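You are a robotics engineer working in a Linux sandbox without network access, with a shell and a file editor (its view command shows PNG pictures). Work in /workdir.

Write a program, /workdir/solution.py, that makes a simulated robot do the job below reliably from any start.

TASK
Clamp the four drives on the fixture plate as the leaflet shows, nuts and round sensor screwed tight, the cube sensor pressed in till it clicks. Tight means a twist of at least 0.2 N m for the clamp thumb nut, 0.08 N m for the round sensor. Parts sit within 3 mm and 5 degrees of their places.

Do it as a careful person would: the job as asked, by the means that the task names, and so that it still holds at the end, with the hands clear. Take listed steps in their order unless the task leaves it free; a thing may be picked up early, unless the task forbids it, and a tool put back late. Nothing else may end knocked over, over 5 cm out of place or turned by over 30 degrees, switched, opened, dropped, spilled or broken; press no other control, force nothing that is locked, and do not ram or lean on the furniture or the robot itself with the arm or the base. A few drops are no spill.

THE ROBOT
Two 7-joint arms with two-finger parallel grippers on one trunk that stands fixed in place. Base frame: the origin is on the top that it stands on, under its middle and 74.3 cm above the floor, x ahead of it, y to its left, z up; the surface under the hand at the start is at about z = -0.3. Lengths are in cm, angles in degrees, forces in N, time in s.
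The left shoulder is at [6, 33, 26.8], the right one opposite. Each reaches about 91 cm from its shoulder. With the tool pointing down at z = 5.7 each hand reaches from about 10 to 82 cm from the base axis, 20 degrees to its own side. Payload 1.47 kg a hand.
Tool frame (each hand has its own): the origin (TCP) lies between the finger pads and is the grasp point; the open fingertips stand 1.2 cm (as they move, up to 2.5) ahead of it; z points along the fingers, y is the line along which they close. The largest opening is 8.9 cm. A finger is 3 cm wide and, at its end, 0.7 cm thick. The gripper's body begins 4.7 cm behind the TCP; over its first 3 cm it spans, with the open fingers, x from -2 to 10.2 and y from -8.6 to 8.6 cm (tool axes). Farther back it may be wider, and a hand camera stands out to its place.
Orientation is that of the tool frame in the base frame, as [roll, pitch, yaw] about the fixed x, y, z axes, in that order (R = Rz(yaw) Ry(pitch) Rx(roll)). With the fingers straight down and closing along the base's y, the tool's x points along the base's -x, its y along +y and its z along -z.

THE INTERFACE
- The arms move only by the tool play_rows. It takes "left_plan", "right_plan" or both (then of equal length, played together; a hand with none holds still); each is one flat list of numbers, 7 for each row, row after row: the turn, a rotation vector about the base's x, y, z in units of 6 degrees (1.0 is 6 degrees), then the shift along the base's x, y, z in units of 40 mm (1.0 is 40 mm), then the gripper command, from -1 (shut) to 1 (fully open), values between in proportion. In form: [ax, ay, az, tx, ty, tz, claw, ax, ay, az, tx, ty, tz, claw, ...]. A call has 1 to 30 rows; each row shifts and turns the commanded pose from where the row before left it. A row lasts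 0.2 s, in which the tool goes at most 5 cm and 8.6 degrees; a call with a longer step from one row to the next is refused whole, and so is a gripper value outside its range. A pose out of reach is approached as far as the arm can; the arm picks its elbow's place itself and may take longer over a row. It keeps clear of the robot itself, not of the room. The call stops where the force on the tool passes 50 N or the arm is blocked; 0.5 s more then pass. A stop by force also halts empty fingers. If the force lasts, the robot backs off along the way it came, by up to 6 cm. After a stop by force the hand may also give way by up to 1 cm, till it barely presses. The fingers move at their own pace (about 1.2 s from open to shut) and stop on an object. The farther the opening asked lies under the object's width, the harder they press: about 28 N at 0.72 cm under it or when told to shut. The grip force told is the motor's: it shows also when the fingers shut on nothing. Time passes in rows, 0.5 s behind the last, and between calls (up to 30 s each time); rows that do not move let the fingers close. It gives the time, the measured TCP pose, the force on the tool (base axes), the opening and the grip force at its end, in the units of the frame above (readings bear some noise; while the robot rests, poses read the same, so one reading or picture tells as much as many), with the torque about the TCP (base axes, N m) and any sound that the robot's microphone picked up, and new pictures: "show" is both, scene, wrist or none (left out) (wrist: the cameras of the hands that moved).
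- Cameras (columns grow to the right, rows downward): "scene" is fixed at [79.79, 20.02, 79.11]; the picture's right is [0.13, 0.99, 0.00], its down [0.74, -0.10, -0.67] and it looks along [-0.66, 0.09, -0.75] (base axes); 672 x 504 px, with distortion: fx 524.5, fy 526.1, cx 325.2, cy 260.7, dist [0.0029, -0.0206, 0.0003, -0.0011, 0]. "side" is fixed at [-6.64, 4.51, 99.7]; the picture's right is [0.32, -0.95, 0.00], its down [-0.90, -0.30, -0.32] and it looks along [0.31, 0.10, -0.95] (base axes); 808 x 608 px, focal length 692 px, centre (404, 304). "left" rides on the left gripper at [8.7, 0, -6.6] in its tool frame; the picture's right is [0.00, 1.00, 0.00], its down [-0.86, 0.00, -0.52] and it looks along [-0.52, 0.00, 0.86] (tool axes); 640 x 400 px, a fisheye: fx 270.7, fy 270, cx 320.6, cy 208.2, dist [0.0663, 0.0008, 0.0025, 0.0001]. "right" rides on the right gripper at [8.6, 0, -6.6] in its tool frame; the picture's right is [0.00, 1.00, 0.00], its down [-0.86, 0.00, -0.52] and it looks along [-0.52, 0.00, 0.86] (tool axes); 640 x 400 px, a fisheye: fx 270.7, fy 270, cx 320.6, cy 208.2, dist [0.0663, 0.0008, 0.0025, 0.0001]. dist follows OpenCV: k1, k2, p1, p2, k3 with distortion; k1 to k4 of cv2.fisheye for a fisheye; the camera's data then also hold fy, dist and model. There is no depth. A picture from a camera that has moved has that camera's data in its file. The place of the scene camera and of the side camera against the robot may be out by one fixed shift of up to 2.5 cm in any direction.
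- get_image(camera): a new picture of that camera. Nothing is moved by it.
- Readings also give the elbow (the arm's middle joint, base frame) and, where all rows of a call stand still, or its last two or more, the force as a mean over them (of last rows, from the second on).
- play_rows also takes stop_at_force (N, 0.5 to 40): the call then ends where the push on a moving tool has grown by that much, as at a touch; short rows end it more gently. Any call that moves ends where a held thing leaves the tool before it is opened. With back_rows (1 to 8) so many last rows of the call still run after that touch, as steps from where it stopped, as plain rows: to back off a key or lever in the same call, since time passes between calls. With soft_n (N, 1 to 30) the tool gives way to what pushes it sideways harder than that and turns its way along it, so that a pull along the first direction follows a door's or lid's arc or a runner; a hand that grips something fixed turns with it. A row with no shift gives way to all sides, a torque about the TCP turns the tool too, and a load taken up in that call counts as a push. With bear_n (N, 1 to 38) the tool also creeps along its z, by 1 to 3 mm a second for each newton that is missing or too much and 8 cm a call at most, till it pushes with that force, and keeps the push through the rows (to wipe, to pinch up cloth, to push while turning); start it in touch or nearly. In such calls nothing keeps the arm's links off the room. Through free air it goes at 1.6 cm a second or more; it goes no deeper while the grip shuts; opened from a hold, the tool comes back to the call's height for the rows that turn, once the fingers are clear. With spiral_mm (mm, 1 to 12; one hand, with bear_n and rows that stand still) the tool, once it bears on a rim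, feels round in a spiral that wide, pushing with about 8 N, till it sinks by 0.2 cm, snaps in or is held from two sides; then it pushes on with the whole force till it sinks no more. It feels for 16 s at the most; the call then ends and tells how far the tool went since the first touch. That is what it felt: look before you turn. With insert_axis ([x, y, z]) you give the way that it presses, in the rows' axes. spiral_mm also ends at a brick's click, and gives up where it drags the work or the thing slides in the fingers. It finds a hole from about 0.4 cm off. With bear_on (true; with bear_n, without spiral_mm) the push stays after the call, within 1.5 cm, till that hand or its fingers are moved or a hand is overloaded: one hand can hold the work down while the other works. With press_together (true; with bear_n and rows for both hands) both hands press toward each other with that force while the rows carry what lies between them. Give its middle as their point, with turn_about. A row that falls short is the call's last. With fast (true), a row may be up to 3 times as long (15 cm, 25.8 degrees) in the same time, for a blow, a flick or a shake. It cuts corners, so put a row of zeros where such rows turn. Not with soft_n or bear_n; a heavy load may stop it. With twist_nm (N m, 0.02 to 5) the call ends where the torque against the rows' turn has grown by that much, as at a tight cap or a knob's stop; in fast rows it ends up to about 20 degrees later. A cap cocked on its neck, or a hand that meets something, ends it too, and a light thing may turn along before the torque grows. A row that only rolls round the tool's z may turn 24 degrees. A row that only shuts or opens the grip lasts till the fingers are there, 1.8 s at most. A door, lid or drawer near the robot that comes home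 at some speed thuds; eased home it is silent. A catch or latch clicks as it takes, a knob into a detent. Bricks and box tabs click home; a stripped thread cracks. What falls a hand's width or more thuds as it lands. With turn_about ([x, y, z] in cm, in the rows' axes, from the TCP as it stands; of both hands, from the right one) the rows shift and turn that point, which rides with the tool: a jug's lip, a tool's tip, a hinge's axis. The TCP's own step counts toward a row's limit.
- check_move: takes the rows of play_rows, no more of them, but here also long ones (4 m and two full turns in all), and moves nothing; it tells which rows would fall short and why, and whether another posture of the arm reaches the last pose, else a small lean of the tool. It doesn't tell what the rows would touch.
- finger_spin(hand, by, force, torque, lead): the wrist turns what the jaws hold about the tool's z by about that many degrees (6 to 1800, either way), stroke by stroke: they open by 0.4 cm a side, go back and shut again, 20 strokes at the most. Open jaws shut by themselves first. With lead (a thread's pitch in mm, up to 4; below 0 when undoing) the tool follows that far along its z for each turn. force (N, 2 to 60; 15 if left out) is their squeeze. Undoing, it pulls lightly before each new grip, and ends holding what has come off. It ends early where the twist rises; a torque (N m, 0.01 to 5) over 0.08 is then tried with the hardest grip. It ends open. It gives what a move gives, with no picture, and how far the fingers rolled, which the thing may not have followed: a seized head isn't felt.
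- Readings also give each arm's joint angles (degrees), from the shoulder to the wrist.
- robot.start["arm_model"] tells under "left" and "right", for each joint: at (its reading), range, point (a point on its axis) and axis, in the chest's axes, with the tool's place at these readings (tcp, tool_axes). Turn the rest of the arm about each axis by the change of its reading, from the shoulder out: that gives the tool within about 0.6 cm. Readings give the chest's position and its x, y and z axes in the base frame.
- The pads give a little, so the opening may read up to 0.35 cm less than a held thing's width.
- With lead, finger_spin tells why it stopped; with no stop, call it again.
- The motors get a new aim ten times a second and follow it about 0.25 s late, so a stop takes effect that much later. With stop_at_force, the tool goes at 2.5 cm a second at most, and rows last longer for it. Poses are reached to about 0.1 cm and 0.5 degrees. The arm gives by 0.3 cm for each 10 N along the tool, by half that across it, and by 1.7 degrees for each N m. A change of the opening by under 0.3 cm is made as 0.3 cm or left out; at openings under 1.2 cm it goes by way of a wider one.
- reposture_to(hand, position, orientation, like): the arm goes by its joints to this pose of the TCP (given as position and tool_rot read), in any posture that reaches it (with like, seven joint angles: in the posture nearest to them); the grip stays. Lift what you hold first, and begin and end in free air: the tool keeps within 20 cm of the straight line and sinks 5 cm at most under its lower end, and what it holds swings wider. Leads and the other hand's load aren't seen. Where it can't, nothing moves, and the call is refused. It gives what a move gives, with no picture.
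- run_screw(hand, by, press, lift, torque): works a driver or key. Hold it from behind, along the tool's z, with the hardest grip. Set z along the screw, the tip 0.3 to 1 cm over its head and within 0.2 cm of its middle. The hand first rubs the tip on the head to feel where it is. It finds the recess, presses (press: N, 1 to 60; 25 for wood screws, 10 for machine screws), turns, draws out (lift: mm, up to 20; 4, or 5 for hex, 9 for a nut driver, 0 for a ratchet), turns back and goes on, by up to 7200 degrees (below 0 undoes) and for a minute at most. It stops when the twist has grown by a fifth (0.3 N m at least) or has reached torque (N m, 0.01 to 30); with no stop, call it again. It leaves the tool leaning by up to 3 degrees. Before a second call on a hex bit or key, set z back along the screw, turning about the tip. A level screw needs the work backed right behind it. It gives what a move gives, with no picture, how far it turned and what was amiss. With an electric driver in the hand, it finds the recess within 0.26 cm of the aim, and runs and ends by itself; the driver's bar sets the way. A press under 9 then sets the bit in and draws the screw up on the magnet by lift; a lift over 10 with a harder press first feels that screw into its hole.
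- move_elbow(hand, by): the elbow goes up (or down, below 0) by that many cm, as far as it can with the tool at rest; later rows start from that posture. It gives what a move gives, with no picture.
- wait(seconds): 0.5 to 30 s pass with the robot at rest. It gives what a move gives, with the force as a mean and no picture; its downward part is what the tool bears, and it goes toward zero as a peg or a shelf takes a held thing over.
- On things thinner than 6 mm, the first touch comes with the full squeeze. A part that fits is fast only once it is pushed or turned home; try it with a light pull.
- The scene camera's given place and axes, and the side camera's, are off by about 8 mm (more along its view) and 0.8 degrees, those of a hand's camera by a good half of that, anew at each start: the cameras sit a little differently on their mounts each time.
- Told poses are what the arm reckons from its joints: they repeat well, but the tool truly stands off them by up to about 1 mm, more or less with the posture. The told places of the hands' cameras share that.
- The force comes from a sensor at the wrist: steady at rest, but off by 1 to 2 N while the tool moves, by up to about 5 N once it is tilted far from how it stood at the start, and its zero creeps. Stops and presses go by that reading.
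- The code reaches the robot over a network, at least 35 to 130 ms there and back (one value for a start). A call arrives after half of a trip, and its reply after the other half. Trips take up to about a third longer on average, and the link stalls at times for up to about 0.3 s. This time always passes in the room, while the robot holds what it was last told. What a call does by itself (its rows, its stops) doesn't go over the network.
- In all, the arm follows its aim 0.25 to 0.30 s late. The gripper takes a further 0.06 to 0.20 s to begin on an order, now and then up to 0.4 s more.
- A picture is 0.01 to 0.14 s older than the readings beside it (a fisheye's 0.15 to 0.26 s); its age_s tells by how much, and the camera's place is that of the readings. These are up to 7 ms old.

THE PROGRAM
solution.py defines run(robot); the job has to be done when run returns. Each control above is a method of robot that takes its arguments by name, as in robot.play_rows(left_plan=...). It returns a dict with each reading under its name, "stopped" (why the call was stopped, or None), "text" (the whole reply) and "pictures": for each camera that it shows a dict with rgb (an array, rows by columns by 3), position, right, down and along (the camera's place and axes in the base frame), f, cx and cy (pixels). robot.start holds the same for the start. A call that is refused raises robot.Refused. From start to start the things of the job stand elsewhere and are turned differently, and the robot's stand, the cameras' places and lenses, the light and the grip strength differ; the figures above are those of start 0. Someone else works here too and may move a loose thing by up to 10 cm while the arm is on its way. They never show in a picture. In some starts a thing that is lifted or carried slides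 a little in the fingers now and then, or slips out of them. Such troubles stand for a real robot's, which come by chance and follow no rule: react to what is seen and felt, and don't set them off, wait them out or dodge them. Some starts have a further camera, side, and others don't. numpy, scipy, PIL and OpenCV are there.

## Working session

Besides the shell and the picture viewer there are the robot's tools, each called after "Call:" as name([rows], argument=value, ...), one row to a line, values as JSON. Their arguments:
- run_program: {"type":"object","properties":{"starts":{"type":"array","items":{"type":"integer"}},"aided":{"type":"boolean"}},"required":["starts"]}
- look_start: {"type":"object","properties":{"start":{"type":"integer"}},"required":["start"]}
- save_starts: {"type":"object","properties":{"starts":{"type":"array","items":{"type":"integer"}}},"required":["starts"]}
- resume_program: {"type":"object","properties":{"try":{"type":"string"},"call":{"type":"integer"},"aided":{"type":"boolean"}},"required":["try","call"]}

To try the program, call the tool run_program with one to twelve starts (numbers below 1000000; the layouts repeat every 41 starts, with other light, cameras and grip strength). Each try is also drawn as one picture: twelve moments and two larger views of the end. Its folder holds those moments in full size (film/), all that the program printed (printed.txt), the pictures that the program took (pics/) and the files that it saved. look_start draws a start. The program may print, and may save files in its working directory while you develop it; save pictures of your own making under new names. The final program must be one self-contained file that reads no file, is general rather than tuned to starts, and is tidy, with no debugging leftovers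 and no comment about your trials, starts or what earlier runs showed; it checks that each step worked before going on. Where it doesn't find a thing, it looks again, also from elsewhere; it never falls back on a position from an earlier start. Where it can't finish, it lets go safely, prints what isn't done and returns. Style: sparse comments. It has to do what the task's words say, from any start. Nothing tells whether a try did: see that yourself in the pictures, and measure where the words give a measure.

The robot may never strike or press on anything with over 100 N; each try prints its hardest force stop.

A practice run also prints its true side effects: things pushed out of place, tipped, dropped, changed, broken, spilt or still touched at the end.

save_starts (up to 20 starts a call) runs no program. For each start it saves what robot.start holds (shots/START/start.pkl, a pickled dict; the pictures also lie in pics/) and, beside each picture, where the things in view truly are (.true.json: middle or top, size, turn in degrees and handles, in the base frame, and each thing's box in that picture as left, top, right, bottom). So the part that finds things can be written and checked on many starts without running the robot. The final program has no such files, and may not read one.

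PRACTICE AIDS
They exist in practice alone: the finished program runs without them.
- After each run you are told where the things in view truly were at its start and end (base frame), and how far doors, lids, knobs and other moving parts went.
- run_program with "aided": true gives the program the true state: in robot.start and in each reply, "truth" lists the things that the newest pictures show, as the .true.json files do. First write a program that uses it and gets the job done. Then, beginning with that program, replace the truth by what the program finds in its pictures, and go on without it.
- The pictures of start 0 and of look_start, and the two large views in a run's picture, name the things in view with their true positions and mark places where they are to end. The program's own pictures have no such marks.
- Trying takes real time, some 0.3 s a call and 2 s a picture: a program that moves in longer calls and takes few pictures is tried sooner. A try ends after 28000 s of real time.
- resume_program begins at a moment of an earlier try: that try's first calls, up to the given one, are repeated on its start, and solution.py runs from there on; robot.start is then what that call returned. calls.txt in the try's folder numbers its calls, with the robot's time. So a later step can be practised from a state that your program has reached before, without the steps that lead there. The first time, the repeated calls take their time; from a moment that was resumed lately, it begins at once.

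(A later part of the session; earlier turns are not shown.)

Call:
run_program(starts=[110,111,112,113,114,115,116,117,118,119,120,121], aided=true)

```text
start 110: the program ran to its end; ended at 1409 s after 655 calls; force stops 0; side effects: none; picture: runs/040_start110/film.png
truly, at the start (base frame, cm): fixture plate middle [22.3, 22.0, 4.8], turned 83.0 degrees; comb block middle [48.5, 32.7, 0.7], turned 94.0 degrees; comb block middle [45.6, 5.4, 0.7], turned -102.0 degrees; red test drive middle [26.0, 39.1, 3.3], turned -88.0 degrees; yellow test drive middle [25.8, 44.3, 3.3], turned -88.0 degrees; blue test drive middle [26.1, 36.5, 3.3], turned -88.0 degrees; green test drive middle [25.9, 41.7, 3.3], turned -88.0 degrees; spacer sleeve middle [38.1, 6.0, 3.5], turned -84.0 degrees; spacer sleeve middle [38.7, 0.4, 3.5], turned -84.0 degrees; clamp bar middle [42.4, 24.4, 0.0], turned -83.0 degrees; clamp thumb nut middle [39.0, 42.3, 0.2], turned 124.0 degrees; clamp thumb nut middle [34.2, 18.4, 0.2], turned -166.0 degrees; round sensor middle [20.2, 8.4, 0.1], turned -149.0 degrees; cube sensor middle [34.3, 4.3, 0.6], turned 14.0 degrees; memory strip middle [33.8, -7.9, 1.4], turned 3.0 degrees; peg board middle [32.2, 2.5, 0.3], turned -84.0 degrees
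truly, at the end (base frame, cm): fixture plate middle [22.1, 22.0, 4.8], turned 84.0 degrees; comb block middle [26.9, 21.4, 2.0], turned 84.0 degrees; comb block middle [17.3, 22.5, 2.0], turned -96.0 degrees; red test drive middle [21.7, 18.0, 4.8], turned 84.0 degrees; yellow test drive middle [22.0, 20.7, 4.8], turned 84.0 degrees; blue test drive middle [22.2, 23.2, 4.8], turned 84.0 degrees; green test drive middle [22.6, 25.8, 4.8], turned 84.0 degrees; spacer sleeve middle [21.4, 14.8, 4.7], turned -83.0 degrees; spacer sleeve middle [22.9, 29.1, 4.7], turned -102.0 degrees; clamp bar middle [22.2, 21.9, 9.1], turned -96.0 degrees; clamp thumb nut middle [22.9, 29.2, 10.5], turned 110.0 degrees; clamp thumb nut middle [21.4, 14.8, 10.5], turned 133.0 degrees; round sensor middle [28.1, 28.8, 3.2], turned 89.0 degrees; cube sensor middle [22.2, 21.9, 10.6], turned -6.0 degrees
Trying again: the cube sensor slipped out of the fingers.
The fixture is built.

start 111: the program ran to its end; ended at 1507 s after 715 calls; force stops 0; side effects: none; picture: runs/040_start111/film.png
truly, at the start (base frame, cm): fixture plate middle [26.3, 20.8, 4.9], turned -90.0 degrees; comb block middle [43.9, 39.7, 0.8], turned -96.0 degrees; comb block middle [44.9, 11.1, 0.8], turned 98.0 degrees; red test drive middle [29.7, 38.3, 3.4], turned -95.0 degrees; yellow test drive middle [30.2, 43.5, 3.4], turned -95.0 degrees; blue test drive middle [29.4, 35.7, 3.4], turned -95.0 degrees; green test drive middle [29.9, 40.9, 3.4], turned -95.0 degrees; spacer sleeve middle [36.6, 4.7, 3.6], turned -88.0 degrees; spacer sleeve middle [36.8, -0.9, 3.6], turned -88.0 degrees; clamp bar middle [38.8, 20.0, 0.1], turned -91.0 degrees; clamp thumb nut middle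 [15.1, 16.0, 0.3], turned -56.0 degrees; clamp thumb nut middle [15.8, 23.3, 0.3], turned 106.0 degrees; round sensor middle [41.5, 2.1, 0.2], turned 40.0 degrees; cube sensor middle [5.1, 6.5, 0.1], turned 4.0 degrees; peg board middle [30.5, 1.7, 0.4], turned -88.0 degrees; memory strip middle [28.7, -9.4, 1.5], turned 0.0 degrees
truly, at the end (base frame, cm): fixture plate middle [26.3, 20.8, 4.9], turned -89.0 degrees; comb block middle [31.3, 20.9, 2.1], turned 91.0 degrees; comb block middle [21.5, 20.8, 2.1], turned -90.0 degrees; red test drive middle [26.4, 24.8, 4.9], turned -89.0 degrees; yellow test drive middle [26.3, 22.1, 4.9], turned -90.0 degrees; blue test drive middle [26.5, 19.5, 4.9], turned -90.0 degrees; green test drive middle [26.4, 16.9, 4.9], turned -90.0 degrees; spacer sleeve middle [26.3, 28.0, 4.8], turned -90.0 degrees; spacer sleeve middle [26.5, 13.6, 4.8], turned -96.0 degrees; clamp bar middle [26.4, 20.8, 9.3], turned 91.0 degrees; clamp thumb nut middle [26.4, 13.6, 10.6], turned -76.0 degrees; clamp thumb nut middle [26.3, 28.0, 10.6], turned 96.0 degrees; round sensor middle [21.2, 13.3, 3.3], turned 147.0 degrees; cube sensor middle [26.4, 20.8, 10.7], turned -89.0 degrees
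Trying again: the first sleeve is no longer where it was.
Trying again: the second sleeve slipped out of the fingers.
Trying again: the fingers do not get round the second sleeve.
The fixture is built.

start 112: the program ran to its end; ended at 1457 s after 667 calls; force stops 0; side effects: none; picture: runs/040_start112/film.png
truly, at the start (base frame, cm): fixture plate middle [27.0, 20.8, 5.3], turned -89.0 degrees; comb block middle [44.6, 31.9, 1.2], turned 70.0 degrees; comb block middle [43.3, 17.5, 1.2], turned 86.0 degrees; red test drive middle [28.8, 38.1, 3.8], turned -82.0 degrees; yellow test drive middle [28.1, 43.3, 3.8], turned -82.0 degrees; blue test drive middle [29.2, 35.5, 3.8], turned -82.0 degrees; green test drive middle [28.4, 40.7, 3.8], turned -82.0 degrees; spacer sleeve middle [38.3, 3.8, 3.9], turned -103.0 degrees; spacer sleeve middle [37.0, -1.6, 3.9], turned -103.0 degrees; clamp bar middle [38.3, 20.6, 0.5], turned -89.0 degrees; clamp thumb nut middle [7.5, 4.3, 0.6], turned -110.0 degrees; clamp thumb nut middle [16.5, 10.0, 0.6], turned 133.0 degrees; round sensor middle [7.1, 16.3, 0.6], turned -21.0 degrees; cube sensor middle [44.9, 3.5, 0.5], turned 7.0 degrees; drive fixture leaflet middle [59.3, 21.3, 13.0], turned -89.0 degrees; peg board middle [31.6, 2.5, 0.8], turned -103.0 degrees
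truly, at the end (base frame, cm): fixture plate middle [26.9, 20.6, 5.3], turned -89.0 degrees; comb block middle [22.0, 20.6, 2.5], turned -89.0 degrees; comb block middle [31.8, 20.8, 2.5], turned 91.0 degrees; red test drive middle [26.9, 24.6, 5.3], turned -89.0 degrees; yellow test drive middle [27.0, 21.9, 5.3], turned -89.0 degrees; blue test drive middle [27.0, 19.4, 5.3], turned -89.0 degrees; green test drive middle [27.1, 16.8, 5.3], turned -89.0 degrees; spacer sleeve middle [26.8, 27.9, 5.1], turned -91.0 degrees; spacer sleeve middle [27.1, 13.4, 5.1], turned -95.0 degrees; clamp bar middle [27.0, 20.6, 9.6], turned -89.0 degrees; clamp thumb nut middle [27.1, 13.4, 10.9], turned 154.0 degrees; clamp thumb nut middle [26.8, 27.8, 10.9], turned 122.0 degrees; round sensor middle [21.9, 13.1, 3.7], turned -30.0 degrees; cube sensor middle [27.0, 20.6, 11.1], turned 91.0 degrees
Trying again: the round sensor did not stay as it was set down.
Trying again: the second comb slipped out of the fingers.
The fixture is built.

start 113: the program ran to its end; ended at 1379 s after 603 calls; force stops 0; side effects: none; picture: runs/040_start113/film.png
truly, at the start (base frame, cm): fixture plate middle [30.4, 12.3, 5.4], turned -92.0 degrees; comb block middle [13.1, 20.3, 1.3], turned 104.0 degrees; comb block middle [47.5, -3.7, 1.3], turned 103.0 degrees; red test drive middle [31.7, 29.1, 3.9], turned -95.0 degrees; yellow test drive middle [32.2, 34.3, 3.9], turned -95.0 degrees; blue test drive middle [31.5, 26.5, 3.9], turned -95.0 degrees; green test drive middle [32.0, 31.7, 3.9], turned -95.0 degrees; spacer sleeve middle [39.9, -2.8, 4.1], turned -90.0 degrees; spacer sleeve middle [39.9, -8.4, 4.1], turned -90.0 degrees; clamp bar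 middle [46.7, 21.8, 0.6], turned 79.0 degrees; clamp thumb nut middle [32.7, -9.7, 1.4], turned -74.0 degrees; clamp thumb nut middle [46.8, -12.8, 0.8], turned -91.0 degrees; round sensor middle [17.1, -9.5, 0.6], turned 115.0 degrees; cube sensor middle [12.2, 5.0, 0.6], turned 60.0 degrees; drive holder middle [31.8, 30.4, 1.0], turned -95.0 degrees; drive fixture leaflet middle [62.2, 10.1, 13.1], turned -94.0 degrees
truly, at the end (base frame, cm): fixture plate middle [30.3, 12.3, 5.4], turned -92.0 degrees; comb block middle [25.5, 12.4, 2.6], turned -92.0 degrees; comb block middle [35.2, 12.2, 2.6], turned 89.0 degrees; red test drive middle [30.5, 16.2, 5.4], turned -91.0 degrees; yellow test drive middle [30.5, 13.6, 5.4], turned -92.0 degrees; blue test drive middle [30.4, 11.0, 5.4], turned -92.0 degrees; green test drive middle [30.3, 8.4, 5.4], turned -92.0 degrees; spacer sleeve middle [30.6, 19.5, 5.3], turned -85.0 degrees; spacer sleeve middle [30.1, 5.2, 5.3], turned -86.0 degrees; clamp bar middle [30.3, 12.3, 9.7], turned 89.0 degrees; clamp thumb nut middle [30.5, 19.5, 11.1], turned -116.0 degrees; clamp thumb nut middle [30.1, 5.1, 11.1], turned -104.0 degrees; round sensor middle [24.9, 5.1, 3.8], turned -164.0 degrees; cube sensor middle [30.3, 12.3, 11.2], turned -91.0 degrees
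Trying again: the round sensor slipped out of the fingers.
The fixture is built.

start 114: the program ran to its end; ended at 1730 s after 868 calls; force stops 0; side effects: none; picture: runs/040_start114/film.png
truly, at the start (base frame, cm): fixture plate middle [27.7, 14.5, 4.6], turned -94.0 degrees; comb block middle [44.3, 32.6, 0.5], turned 122.0 degrees; comb block middle [46.1, 15.5, 0.5], turned 75.0 degrees; red test drive middle [27.4, 29.7, 3.1], turned -91.0 degrees; yellow test drive middle [27.5, 34.9, 3.1], turned -91.0 degrees; blue test drive middle [27.3, 27.1, 3.1], turned -91.0 degrees; green test drive middle [27.4, 32.3, 3.1], turned -91.0 degrees; spacer sleeve middle [32.1, -0.7, 3.3], turned -79.0 degrees; spacer sleeve middle [33.2, -6.1, 3.3], turned -79.0 degrees; clamp bar middle [37.9, 13.3, -0.2], turned -92.0 degrees; clamp thumb nut middle [41.1, 1.3, 0.0], turned -2.0 degrees; clamp thumb nut middle [12.2, 7.4, 0.0], turned -90.0 degrees; round sensor middle [37.1, -3.7, -0.1], turned -20.0 degrees; cube sensor middle [16.4, 20.9, -0.2], turned 147.0 degrees; drive fixture leaflet middle [59.3, 13.0, 12.3], turned -94.0 degrees; drive holder middle [27.4, 31.0, 0.2], turned -91.0 degrees
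truly, at the end (base frame, cm): fixture plate middle [27.9, 14.5, 4.6], turned -94.0 degrees; comb block middle [32.8, 14.1, 1.8], turned 86.0 degrees; comb block middle [23.1, 14.9, 1.8], turned -94.0 degrees; red test drive middle [28.3, 18.4, 4.6], turned -95.0 degrees; yellow test drive middle [28.1, 15.8, 4.6], turned -95.0 degrees; blue test drive middle [27.9, 13.2, 4.6], turned -95.0 degrees; green test drive middle [27.7, 10.6, 4.6], turned -95.0 degrees; spacer sleeve middle [28.4, 21.8, 4.5], turned -65.0 degrees; spacer sleeve middle [27.5, 7.3, 4.5], turned -67.0 degrees; clamp bar middle [27.9, 14.5, 8.9], turned -94.0 degrees; clamp thumb nut middle [28.4, 21.7, 10.3], turned -13.0 degrees; clamp thumb nut middle [27.4, 7.4, 10.3], turned -121.0 degrees; round sensor middle [22.2, 7.5, 3.0], turned -11.0 degrees; cube sensor middle [27.9, 14.5, 10.4], turned -94.0 degrees
Trying again: the red drive slipped out of the fingers.
Trying again: the blue drive slipped out of the fingers.
Trying again: the blue drive does not go into its seat.
Trying again: the first sleeve is no longer where it was.
Trying again: the first thumb nut is not seen in its seat.
Trying again: the cube sensor slipped out of the fingers.
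The fixture is built.

start 115: the program ran to its end; ended at 1748 s after 887 calls; force stops 0; side effects: none; picture: runs/040_start115/film.png
truly, at the start (base frame, cm): fixture plate middle [21.5, 14.0, 5.1], turned 4.0 degrees; comb block middle [42.2, 32.5, 1.0], turned 146.0 degrees; comb block middle [48.7, 9.3, 1.0], turned 91.0 degrees; red test drive middle [24.9, 30.4, 3.6], turned -89.0 degrees; yellow test drive middle [24.8, 35.6, 3.6], turned -89.0 degrees; blue test drive middle [25.0, 27.8, 3.6], turned -89.0 degrees; green test drive middle [24.8, 33.0, 3.6], turned -89.0 degrees; spacer sleeve middle [36.1, -2.2, 3.8], turned -86.0 degrees; spacer sleeve middle [36.5, -7.8, 3.8], turned -86.0 degrees; clamp bar middle [43.1, 18.0, 0.3], turned 88.0 degrees; clamp thumb nut middle [43.8, -2.9, 0.5], turned 48.0 degrees; clamp thumb nut middle [35.3, 11.6, 0.5], turned 3.0 degrees; round sensor middle [37.4, 6.0, 0.3], turned 133.0 degrees; cube sensor middle [36.2, 24.4, 0.3], turned -83.0 degrees; drive fixture leaflet middle [61.8, 10.3, 12.8], turned -91.0 degrees; peg board middle [30.1, -5.4, 0.6], turned -86.0 degrees
truly, at the end (base frame, cm): fixture plate middle [21.4, 14.1, 5.1], turned 5.0 degrees; comb block middle [21.9, 9.2, 2.3], turned 5.0 degrees; comb block middle [21.0, 19.0, 2.3], turned -175.0 degrees; red test drive middle [17.5, 13.7, 5.1], turned 5.0 degrees; yellow test drive middle [20.1, 13.9, 5.1], turned 5.0 degrees; blue test drive middle [22.8, 14.2, 5.1], turned 5.0 degrees; green test drive middle [25.4, 14.4, 5.1], turned 5.0 degrees; spacer sleeve middle [14.2, 13.5, 5.0], turned -51.0 degrees; spacer sleeve middle [28.6, 14.7, 5.0], turned -92.0 degrees; clamp bar middle [21.5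, 14.2, 9.4], turned 5.0 degrees; clamp thumb nut middle [14.2, 13.5, 10.8], turned 36.0 degrees; clamp thumb nut middle [28.6, 14.7, 10.8], turned -39.0 degrees; round sensor middle [29.2, 9.5, 3.5], turned 67.0 degrees; cube sensor middle [21.5, 14.2, 10.9], turned 95.0 degrees
Trying again: the blue drive is not seen in its seat.
Trying again: the first comb is no longer where it was.
Trying again: the yellow drive slipped out of the fingers.
The fixture is built.

start 116: the program ran to its end; ended at 1477 s after 639 calls; force stops 0; side effects: none; picture: runs/040_start116/film.png
truly, at the start (base frame, cm): fixture plate middle [27.0, 11.8, 5.0], turned -93.0 degrees; comb block middle [46.0, 10.8, 0.9], turned -86.0 degrees; comb block middle [44.3, -13.8, 0.9], turned 74.0 degrees; red test drive middle [24.3, 28.0, 3.5], turned -95.0 degrees; yellow test drive middle [24.7, 33.2, 3.5], turned -95.0 degrees; blue test drive middle [24.1, 25.4, 3.5], turned -95.0 degrees; green test drive middle [24.5, 30.6, 3.5], turned -95.0 degrees; spacer sleeve middle [35.7, -4.4, 3.6], turned -98.0 degrees; spacer sleeve middle [34.9, -10.0, 3.6], turned -98.0 degrees; clamp bar middle [39.9, 12.4, 0.2], turned -102.0 degrees; clamp thumb nut middle [15.0, 13.1, 0.3], turned 177.0 degrees; clamp thumb nut middle [6.8, 7.6, 0.3], turned -146.0 degrees; round sensor middle [14.0, 8.6, 0.2], turned 120.0 degrees; cube sensor middle [23.1, 0.4, 0.5], turned 85.0 degrees; drive fixture leaflet middle [59.3, 9.9, 12.6], turned -93.0 degrees; drive holder middle [24.4, 29.3, 0.6], turned -95.0 degrees
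truly, at the end (base frame, cm): fixture plate middle [27.0, 12.0, 5.0], turned -93.0 degrees; comb block middle [22.2, 12.3, 2.2], turned -94.0 degrees; comb block middle [32.0, 11.7, 2.2], turned 87.0 degrees; red test drive middle [27.4, 15.9, 5.0], turned -94.0 degrees; yellow test drive middle [27.2, 13.3, 5.0], turned -94.0 degrees; blue test drive middle [27.0, 10.7, 5.0], turned -94.0 degrees; green test drive middle [26.9, 8.1, 5.0], turned -94.0 degrees; spacer sleeve middle [27.5, 19.2, 4.8], turned -92.0 degrees; spacer sleeve middle [26.6, 4.9, 4.8], turned -91.0 degrees; clamp bar middle [27.1, 12.0, 9.3], turned -94.0 degrees; clamp thumb nut middle [27.5, 19.2, 10.6], turned 158.0 degrees; clamp thumb nut middle [26.6, 4.8, 10.6], turned -159.0 degrees; round sensor middle [21.4, 4.9, 3.3], turned 49.0 degrees; cube sensor middle [27.1, 12.0, 10.8], turned -94.0 degrees
Trying again: the round sensor is no longer where it was.
The fixture is built.

start 117: the program ran to its end; ended at 1396 s after 639 calls; force stops 0; side effects: none; picture: runs/040_start117/film.png
truly, at the start (base frame, cm): fixture plate middle [17.8, 18.5, 5.4], turned 4.0 degrees; comb block middle [35.7, 37.4, 1.3], turned -86.0 degrees; comb block middle [43.7, 19.6, 1.3], turned -87.0 degrees; red test drive middle [21.8, 36.0, 3.9], turned -106.0 degrees; yellow test drive middle [23.2, 41.0, 3.9], turned -106.0 degrees; blue test drive middle [21.1, 33.5, 3.9], turned -106.0 degrees; green test drive middle [22.5, 38.5, 3.9], turned -106.0 degrees; spacer sleeve middle [36.7, 6.9, 4.0], turned -92.0 degrees; spacer sleeve middle [36.4, 1.3, 4.0], turned -92.0 degrees; clamp bar middle [37.4, 21.4, 0.6], turned -85.0 degrees; clamp thumb nut middle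 [43.9, 5.3, 0.7], turned 80.0 degrees; clamp thumb nut middle [42.3, -3.2, 0.7], turned -175.0 degrees; round sensor middle [15.3, 7.3, 0.6], turned 128.0 degrees; cube sensor middle [33.0, 14.3, 0.6], turned -178.0 degrees; peg board middle [30.4, 4.3, 0.9], turned -92.0 degrees; memory strip middle [31.0, -9.5, 1.9], turned 5.0 degrees
truly, at the end (base frame, cm): fixture plate middle [17.8, 18.5, 5.4], turned 4.0 degrees; comb block middle [17.5, 23.3, 2.6], turned -176.0 degrees; comb block middle [18.2, 13.6, 2.6], turned 4.0 degrees; red test drive middle [14.0, 18.1, 5.4], turned 4.0 degrees; yellow test drive middle [16.5, 18.3, 5.4], turned 4.0 degrees; blue test drive middle [19.1, 18.5, 5.4], turned 4.0 degrees; green test drive middle [21.7, 18.7, 5.4], turned 4.0 degrees; spacer sleeve middle [10.7, 18.0, 5.2], turned -89.0 degrees; spacer sleeve middle [25.0, 19.1, 5.2], turned -51.0 degrees; clamp bar middle [17.8, 18.5, 9.7], turned 4.0 degrees; clamp thumb nut middle [25.0, 19.0, 11.0], turned 66.0 degrees; clamp thumb nut middle [10.7, 18.0, 11.0], turned 171.0 degrees; round sensor middle [25.6, 13.8, 3.7], turned -116.0 degrees; cube sensor middle [17.8, 18.5, 11.2], turned 94.0 degrees
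Trying again: the second sleeve slipped out of the fingers.
The fixture is built.

start 118: the program ran to its end; ended at 1419 s after 643 calls; force stops 0; side effects: none; picture: runs/040_start118/film.png
truly, at the start (base frame, cm): fixture plate middle [26.0, 12.9, 5.6], turned 166.0 degrees; comb block middle [48.2, 16.5, 1.5], turned -112.0 degrees; comb block middle [42.9, 28.9, 1.5], turned -31.0 degrees; red test drive middle [29.9, 27.4, 4.1], turned -92.0 degrees; yellow test drive middle [30.0, 32.6, 4.1], turned -92.0 degrees; blue test drive middle [29.8, 24.8, 4.1], turned -92.0 degrees; green test drive middle [29.9, 30.0, 4.1], turned -92.0 degrees; spacer sleeve middle [26.5, -5.3, 4.2], turned -98.0 degrees; spacer sleeve middle [25.8, -10.9, 4.2], turned -98.0 degrees; clamp bar middle [40.9, 14.8, 0.8], turned -100.0 degrees; clamp thumb nut middle [37.0, -3.1, 0.9], turned -8.0 degrees; clamp thumb nut middle [51.1, -14.7, 0.9], turned -55.0 degrees; round sensor middle [25.7, 0.5, 0.8], turned -134.0 degrees; cube sensor middle [10.4, -4.4, 1.1], turned 156.0 degrees; drive holder middle [29.9, 28.7, 1.2], turned -92.0 degrees; peg board middle [20.0, -7.2, 1.1], turned -98.0 degrees
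truly, at the end (base frame, cm): fixture plate middle [25.8, 13.4, 5.6], turned 164.0 degrees; comb block middle [24.3, 8.7, 2.8], turned -16.0 degrees; comb block middle [27.1, 18.1, 2.8], turned 164.0 degrees; red test drive middle [29.4, 12.3, 5.6], turned 163.0 degrees; yellow test drive middle [27.0, 13.0, 5.6], turned 164.0 degrees; blue test drive middle [24.4, 13.8, 5.6], turned 164.0 degrees; green test drive middle [21.9, 14.6, 5.6], turned 164.0 degrees; spacer sleeve middle [32.7, 11.5, 5.4], turned -99.0 degrees; spacer sleeve middle [18.8, 15.5, 5.4], turned -106.0 degrees; clamp bar middle [25.8, 13.4, 9.9], turned -16.0 degrees; clamp thumb nut middle [32.7, 11.4, 11.2], turned -23.0 degrees; clamp thumb nut middle [18.9, 15.4, 11.2], turned -79.0 degrees; round sensor middle [20.1, 20.5, 3.9], turned 73.0 degrees; cube sensor middle [25.8, 13.4, 11.4], turned 74.0 degrees
Trying again: the first thumb nut is no longer where it was.
Trying again: the second thumb nut is not seen in its seat.
The fixture is built.

start 119: the program ran to its end; ended at 1386 s after 629 calls; force stops 0; side effects: none; picture: runs/040_start119/film.png
truly, at the start (base frame, cm): fixture plate middle [26.8, 22.4, 5.1], turned -83.0 degrees; comb block middle [40.3, 41.6, 1.0], turned -107.0 degrees; comb block middle [46.0, 7.8, 1.0], turned 134.0 degrees; red test drive middle [24.4, 37.1, 3.6], turned -83.0 degrees; yellow test drive middle [23.8, 42.3, 3.6], turned -83.0 degrees; blue test drive middle [24.8, 34.5, 3.6], turned -83.0 degrees; green test drive middle [24.1, 39.7, 3.6], turned -83.0 degrees; spacer sleeve middle [36.7, 8.7, 3.7], turned -84.0 degrees; spacer sleeve middle [37.2, 3.1, 3.7], turned -84.0 degrees; clamp bar middle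 [39.5, 22.5, 0.3], turned -88.0 degrees; clamp thumb nut middle [15.0, 20.8, 0.4], turned 172.0 degrees; clamp thumb nut middle [45.7, 20.4, 0.4], turned -153.0 degrees; round sensor middle [12.9, -4.4, 0.3], turned 141.0 degrees; cube sensor middle [33.3, 9.2, 0.9], turned 25.0 degrees; memory strip middle [32.8, -7.3, 1.6], turned 7.0 degrees; peg board middle [30.8, 5.3, 0.6], turned -84.0 degrees
truly, at the end (base frame, cm): fixture plate middle [26.6, 22.4, 5.1], turned -84.0 degrees; comb block middle [31.5, 22.9, 2.3], turned 96.0 degrees; comb block middle [21.8, 21.9, 2.3], turned -85.0 degrees; red test drive middle [26.3, 26.3, 5.1], turned -84.0 degrees; yellow test drive middle [26.5, 23.7, 5.1], turned -84.0 degrees; blue test drive middle [26.7, 21.2, 5.1], turned -84.0 degrees; green test drive middle [27.1, 18.5, 5.1], turned -84.0 degrees; spacer sleeve middle [25.9, 29.5, 4.9], turned -89.0 degrees; spacer sleeve middle [27.4, 15.3, 4.9], turned -84.0 degrees; clamp bar middle [26.7, 22.4, 9.4], turned -84.0 degrees; clamp thumb nut middle [27.4, 15.3, 10.7], turned 153.0 degrees; clamp thumb nut middle [25.9, 29.6, 10.7], turned -159.0 degrees; round sensor middle [22.2, 14.5, 3.4], turned -169.0 degrees; cube sensor middle [26.7, 22.4, 10.9], turned 6.0 degrees
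Trying again: the yellow drive slipped out of the fingers.
Trying again: the cube sensor slipped out of the fingers.
The fixture is built.

start 120: the program ran to its end; ended at 1333 s after 588 calls; force stops 0; side effects: none; picture: runs/040_start120/film.png
truly, at the start (base frame, cm): fixture plate middle [25.8, 22.7, 5.3], turned -87.0 degrees; comb block middle [38.9, 39.8, 1.2], turned -100.0 degrees; comb block middle [42.9, 17.7, 1.2], turned 102.0 degrees; red test drive middle [22.8, 38.7, 3.8], turned -98.0 degrees; yellow test drive middle [23.6, 43.9, 3.8], turned -98.0 degrees; blue test drive middle [22.4, 36.1, 3.8], turned -98.0 degrees; green test drive middle [23.2, 41.3, 3.8], turned -98.0 degrees; spacer sleeve middle [37.1, 6.9, 4.0], turned -87.0 degrees; spacer sleeve middle [37.5, 1.3, 4.0], turned -87.0 degrees; clamp bar middle [36.7, 22.5, 0.5], turned -90.0 degrees; clamp thumb nut middle [12.5, 10.0, 0.7], turned -93.0 degrees; clamp thumb nut middle [16.1, 3.3, 0.7], turned -44.0 degrees; round sensor middle [42.7, -4.2, 0.6], turned 101.0 degrees; cube sensor middle [26.0, -2.5, 0.9], turned -87.0 degrees; memory strip middle [29.9, -7.3, 1.9], turned 3.0 degrees; peg board middle [31.1, 3.7, 0.8], turned -87.0 degrees
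truly, at the end (base frame, cm): fixture plate middle [25.8, 22.8, 5.3], turned -87.0 degrees; comb block middle [21.0, 22.5, 2.5], turned -87.0 degrees; comb block middle [30.8, 22.9, 2.5], turned 93.0 degrees; red test drive middle [25.6, 26.6, 5.3], turned -88.0 degrees; yellow test drive middle [25.8, 24.0, 5.3], turned -88.0 degrees; blue test drive middle [26.0, 21.4, 5.3], turned -88.0 degrees; green test drive middle [26.1, 18.8, 5.3], turned -88.0 degrees; spacer sleeve middle [25.6, 30.0, 5.2], turned -88.0 degrees; spacer sleeve middle [26.2, 15.6, 5.2], turned -87.0 degrees; clamp bar middle [25.9, 22.7, 9.6], turned -87.0 degrees; clamp thumb nut middle [26.2, 15.6, 11.0], turned -129.0 degrees; clamp thumb nut middle [25.5, 29.9, 11.0], turned -55.0 degrees; round sensor middle [21.0, 15.1, 3.7], turned -94.0 degrees; cube sensor middle [25.9, 22.7, 11.1], turned -87.0 degrees
The fixture is built.

start 121: the program ran to its end; ended at 1321 s after 599 calls; force stops 0; side effects: none; picture: runs/040_start121/film.png
truly, at the start (base frame, cm): fixture plate middle [29.2, 10.0, 4.6], turned -95.0 degrees; comb block middle [46.8, 16.9, 0.5], turned 94.0 degrees; comb block middle [44.6, -14.6, 0.5], turned 96.0 degrees; red test drive middle [27.4, 25.6, 3.1], turned -96.0 degrees; yellow test drive middle [27.9, 30.7, 3.1], turned -96.0 degrees; blue test drive middle [27.1, 23.0, 3.1], turned -96.0 degrees; green test drive middle [27.7, 28.2, 3.1], turned -96.0 degrees; spacer sleeve middle [35.1, -4.1, 3.3], turned -89.0 degrees; spacer sleeve middle [35.2, -9.7, 3.3], turned -89.0 degrees; clamp bar middle [40.5, 8.9, -0.2], turned -97.0 degrees; clamp thumb nut middle [11.1, -4.8, 0.0], turned -84.0 degrees; clamp thumb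 nut middle [30.6, -8.7, 0.6], turned 159.0 degrees; round sensor middle [44.4, -3.1, -0.1], turned 139.0 degrees; cube sensor middle [15.2, -7.2, -0.2], turned 67.0 degrees; drive fixture leaflet middle [60.3, -0.3, 12.3], turned -95.0 degrees; peg board middle [28.9, -6.9, 0.1], turned -89.0 degrees
truly, at the end (base frame, cm): fixture plate middle [29.0, 10.1, 4.6], turned -95.0 degrees; comb block middle [33.9, 9.7, 1.8], turned 85.0 degrees; comb block middle [24.2, 10.6, 1.8], turned -96.0 degrees; red test drive middle [29.5, 14.1, 4.6], turned -96.0 degrees; yellow test drive middle [29.2, 11.5, 4.6], turned -96.0 degrees; blue test drive middle [28.9, 8.8, 4.6], turned -95.0 degrees; green test drive middle [28.8, 6.3, 4.6], turned -96.0 degrees; spacer sleeve middle [29.7, 17.2, 4.5], turned -97.0 degrees; spacer sleeve middle [28.3, 3.0, 4.5], turned -89.0 degrees; clamp bar middle [29.1, 10.2, 8.9], turned -96.0 degrees; clamp thumb nut middle [28.4, 2.9, 10.3], turned -149.0 degrees; clamp thumb nut middle [29.7, 17.3, 10.3], turned 124.0 degrees; round sensor middle [23.2, 3.2, 3.0], turned -89.0 degrees; cube sensor middle [29.1, 10.2, 10.4], turned 84.0 degrees
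The fixture is built.
```

```bash
cd /workdir && ls && ls runs | tail -15 && wc -l src/*.py && grep -l "leant\|hardest press" runs/040*/log.txt
```

```text
__pycache__
ba0.py
base0.py
build.py
cams1.pkl
dev_log.py
dev_truth.py
dv.py
e2.py
ed.py
exp_arm.py
exp_drag.py
exp_drop.py
exp_flip.py
exp_nut.py
exp_stuck.py
fails.py
lb.sh
lc.sh
lg.sh
loc.py
ls.sh
m2.py
m3.py
meas.py
mk.sh
mont.py
mounts.pkl
mv.py
pics
plot_lay.py
resume.py
runs
sh.py
shots
solution.py
src
src_016
src_022
src_024
src_029
src_034
src_035
src_037
src_038
src_040
start0
t1.py
t10.py
t11.py
t12.py
t13.py
t14.py
t15.py
t16.py
t17.py
t18.py
t19.py
t2.py
t20.py
t21.py
t22.py
t23.py
t24.py
t25.py
t26.py
t27.py
t28.py
t29.py
t3.py
t30.py
t31.py
t32.py
t33.py
t34.py
t35.py
t36.py
t37.py
t37b.py
t38.py
t39.py
t4.py
t40.py
t41.py
t42.py
t43.py
t44.py
t45.py
t46.py
t47.py
t48.py
t49.py
t5.py
t50.py
t51.py
t52.py
t53.py
t54.py
t55.py
t56.py
t57.py
t58.py
t59.py
t6.py
t60.py
t61.py
t62.py
t63.py
t64.py
t65.py
t66.py
t67.py
t68.py
t69.py
t7.py
t70.py
t71.py
t71b.py
t72.py
t73.py
t74.py
t75.py
t76.py
t77.py
t78.py
t79.py
t8.py
t80.py
t81.py
t82.py
t83.py
t84.py
t85.py
t86.py
t87.py
t88.py
t89.py
t9.py
t90.py
t91.py
tr.py
unused.py
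v
x1.py
x2.py
x3.py
x4.py
x5.py
x6.py
038_start97
038_start99
039_start99
040_start110
040_start111
040_start112
040_start113
040_start114
040_start115
040_start116
040_start117
040_start118
040_start119
040_start120
040_start121
   103 src/a_geom.py
   110 src/b_arm.py
   258 src/c_shapes.py
   341 src/d_vision.py
   143 src/f_world.py
   289 src/g_motion.py
   252 src/h_finding.py
   261 src/k_grasps.py
   244 src/m_looking.py
   382 src/n_job.py
  2383 total
```

```bash
cd /workdir && cat build.py mk.sh unused.py
```

```text
import sys,glob
files=sys.argv[1:] or sorted(glob.glob('src/[a-z]_*.py'))
out=''
for f in files:
    t=''.join(l for l in open(f) if '#dev' not in l or (sys.argv[1:] and 'import' not in l))
    out+=t.strip('\n')+'\n\n\n'
open('solution.py','w').write(out.rstrip('\n')+'\n')
#!/bin/bash
# dev build
head -2 dev_truth.py > /tmp/dev_kinds.py
python3 build.py src/[a-z]_*.py /tmp/dev_kinds.py dev_log.py "$@" && python3 -m py_compile solution.py
import ast,collections,re
src=open('solution.py').read();t=ast.parse(src)
load=collections.Counter();store=collections.Counter()
for n in ast.walk(t):
    if isinstance(n,ast.Name): (load if isinstance(n.ctx,ast.Load) else store)[n.id]+=1
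    elif isinstance(n,ast.Attribute): (load if isinstance(n.ctx,ast.Load) else store)[n.attr]+=1
    elif isinstance(n,(ast.FunctionDef,ast.ClassDef)): store[n.name]+=1
    elif isinstance(n,ast.alias): store[(n.asname or n.name).split('.')[0]]+=1
print('unused',[k for k in store if not load[k]])
for f in ast.walk(t):
    if isinstance(f,ast.FunctionDef):
        L={n.id for n in ast.walk(f) if isinstance(n,ast.Name) and isinstance(n.ctx,ast.Load)}
        S={n.id for n in ast.walk(f) if isinstance(n,ast.Name) and isinstance(n.ctx,ast.Store)}|{a.arg for a in f.args.args}
        if S-L-{'_'}: print(f.name,S-L-{'_'})
L=src.split('\n');print(len(L),'lines;',{w:sum(len(l)>w for l in L) for w in (100,110,120,125,130,135)})
```

```bash
cd /workdir && cat lg.sh lc.sh ls.sh; ls runs/040_start115; for s in 110 111 112 113 114 115 116 117 118 119 120 121; do echo "== $s"; cat runs/040_start$s/printed.txt | cut -c1-160 | head -12; done
```

```text
#!/bin/bash
# lg.sh RUN START : the log without calls
grep -E '^(  (fit|s|load|offer|offered|find) |[A-Z]{3})' runs/$1_start$2/log.txt | cut -c1-${3:-170}
#!/bin/bash
# lc.sh RUN START FROM_PATTERN COUNT : compact log with calls
grep -A ${4:-60} -m1 -E "$3" runs/$1_start$2/log.txt | sed 's/stopped in row \([0-9]*\) ([a-z]* hand): the force on the tool changed.*/TOUCH\1/; s/{stop_at_force: /{/; s/ T\[[^]]*\]//; s/play_r/p/; s/^ *//' | cut -c1-${5:-210}
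#!/bin/bash
# ls.sh RUN START "step" PATTERN N WIDTH
awk -v s="STEP $3" 'index($0,"STEP ")==1{on=index($0,s)==1} on' runs/$1_start$2/log.txt | grep -E "${4:-DROP|PLAN|LOCATED|TROUBLE|DONE|find}" | sed -E 's/ T\[[^]]*\]//; s/play_r/p/; s/stop_at_force: //; s/^ +//; s/(first|second) (thumb )?//; s/stopped: .*touch.*/TOUCH/; s/ +/ /g' | head -${5:-14} | cut -c1-${6:-150}
calls.txt
film
film.png
log.txt
pics
printed.txt
solution.py
states.pkl
views.pkl
== 110
Trying again: the cube sensor slipped out of the fingers.
The fixture is built.
== 111
Trying again: the first sleeve is no longer where it was.
Trying again: the second sleeve slipped out of the fingers.
Trying again: the fingers do not get round the second sleeve.
The fixture is built.
== 112
Trying again: the round sensor did not stay as it was set down.
Trying again: the second comb slipped out of the fingers.
The fixture is built.
== 113
Trying again: the round sensor slipped out of the fingers.
The fixture is built.
== 114
Trying again: the red drive slipped out of the fingers.
Trying again: the blue drive slipped out of the fingers.
Trying again: the blue drive does not go into its seat.
Trying again: the first sleeve is no longer where it was.
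Trying again: the first thumb nut is not seen in its seat.
Trying again: the cube sensor slipped out of the fingers.
The fixture is built.
== 115
Trying again: the blue drive is not seen in its seat.
Trying again: the first comb is no longer where it was.
Trying again: the yellow drive slipped out of the fingers.
The fixture is built.
== 116
Trying again: the round sensor is no longer where it was.
The fixture is built.
== 117
Trying again: the second sleeve slipped out of the fingers.
The fixture is built.
== 118
Trying again: the first thumb nut is no longer where it was.
Trying again: the second thumb nut is not seen in its seat.
The fixture is built.
== 119
Trying again: the yellow drive slipped out of the fingers.
Trying again: the cube sensor slipped out of the fingers.
The fixture is built.
== 120
The fixture is built.
== 121
The fixture is built.
```

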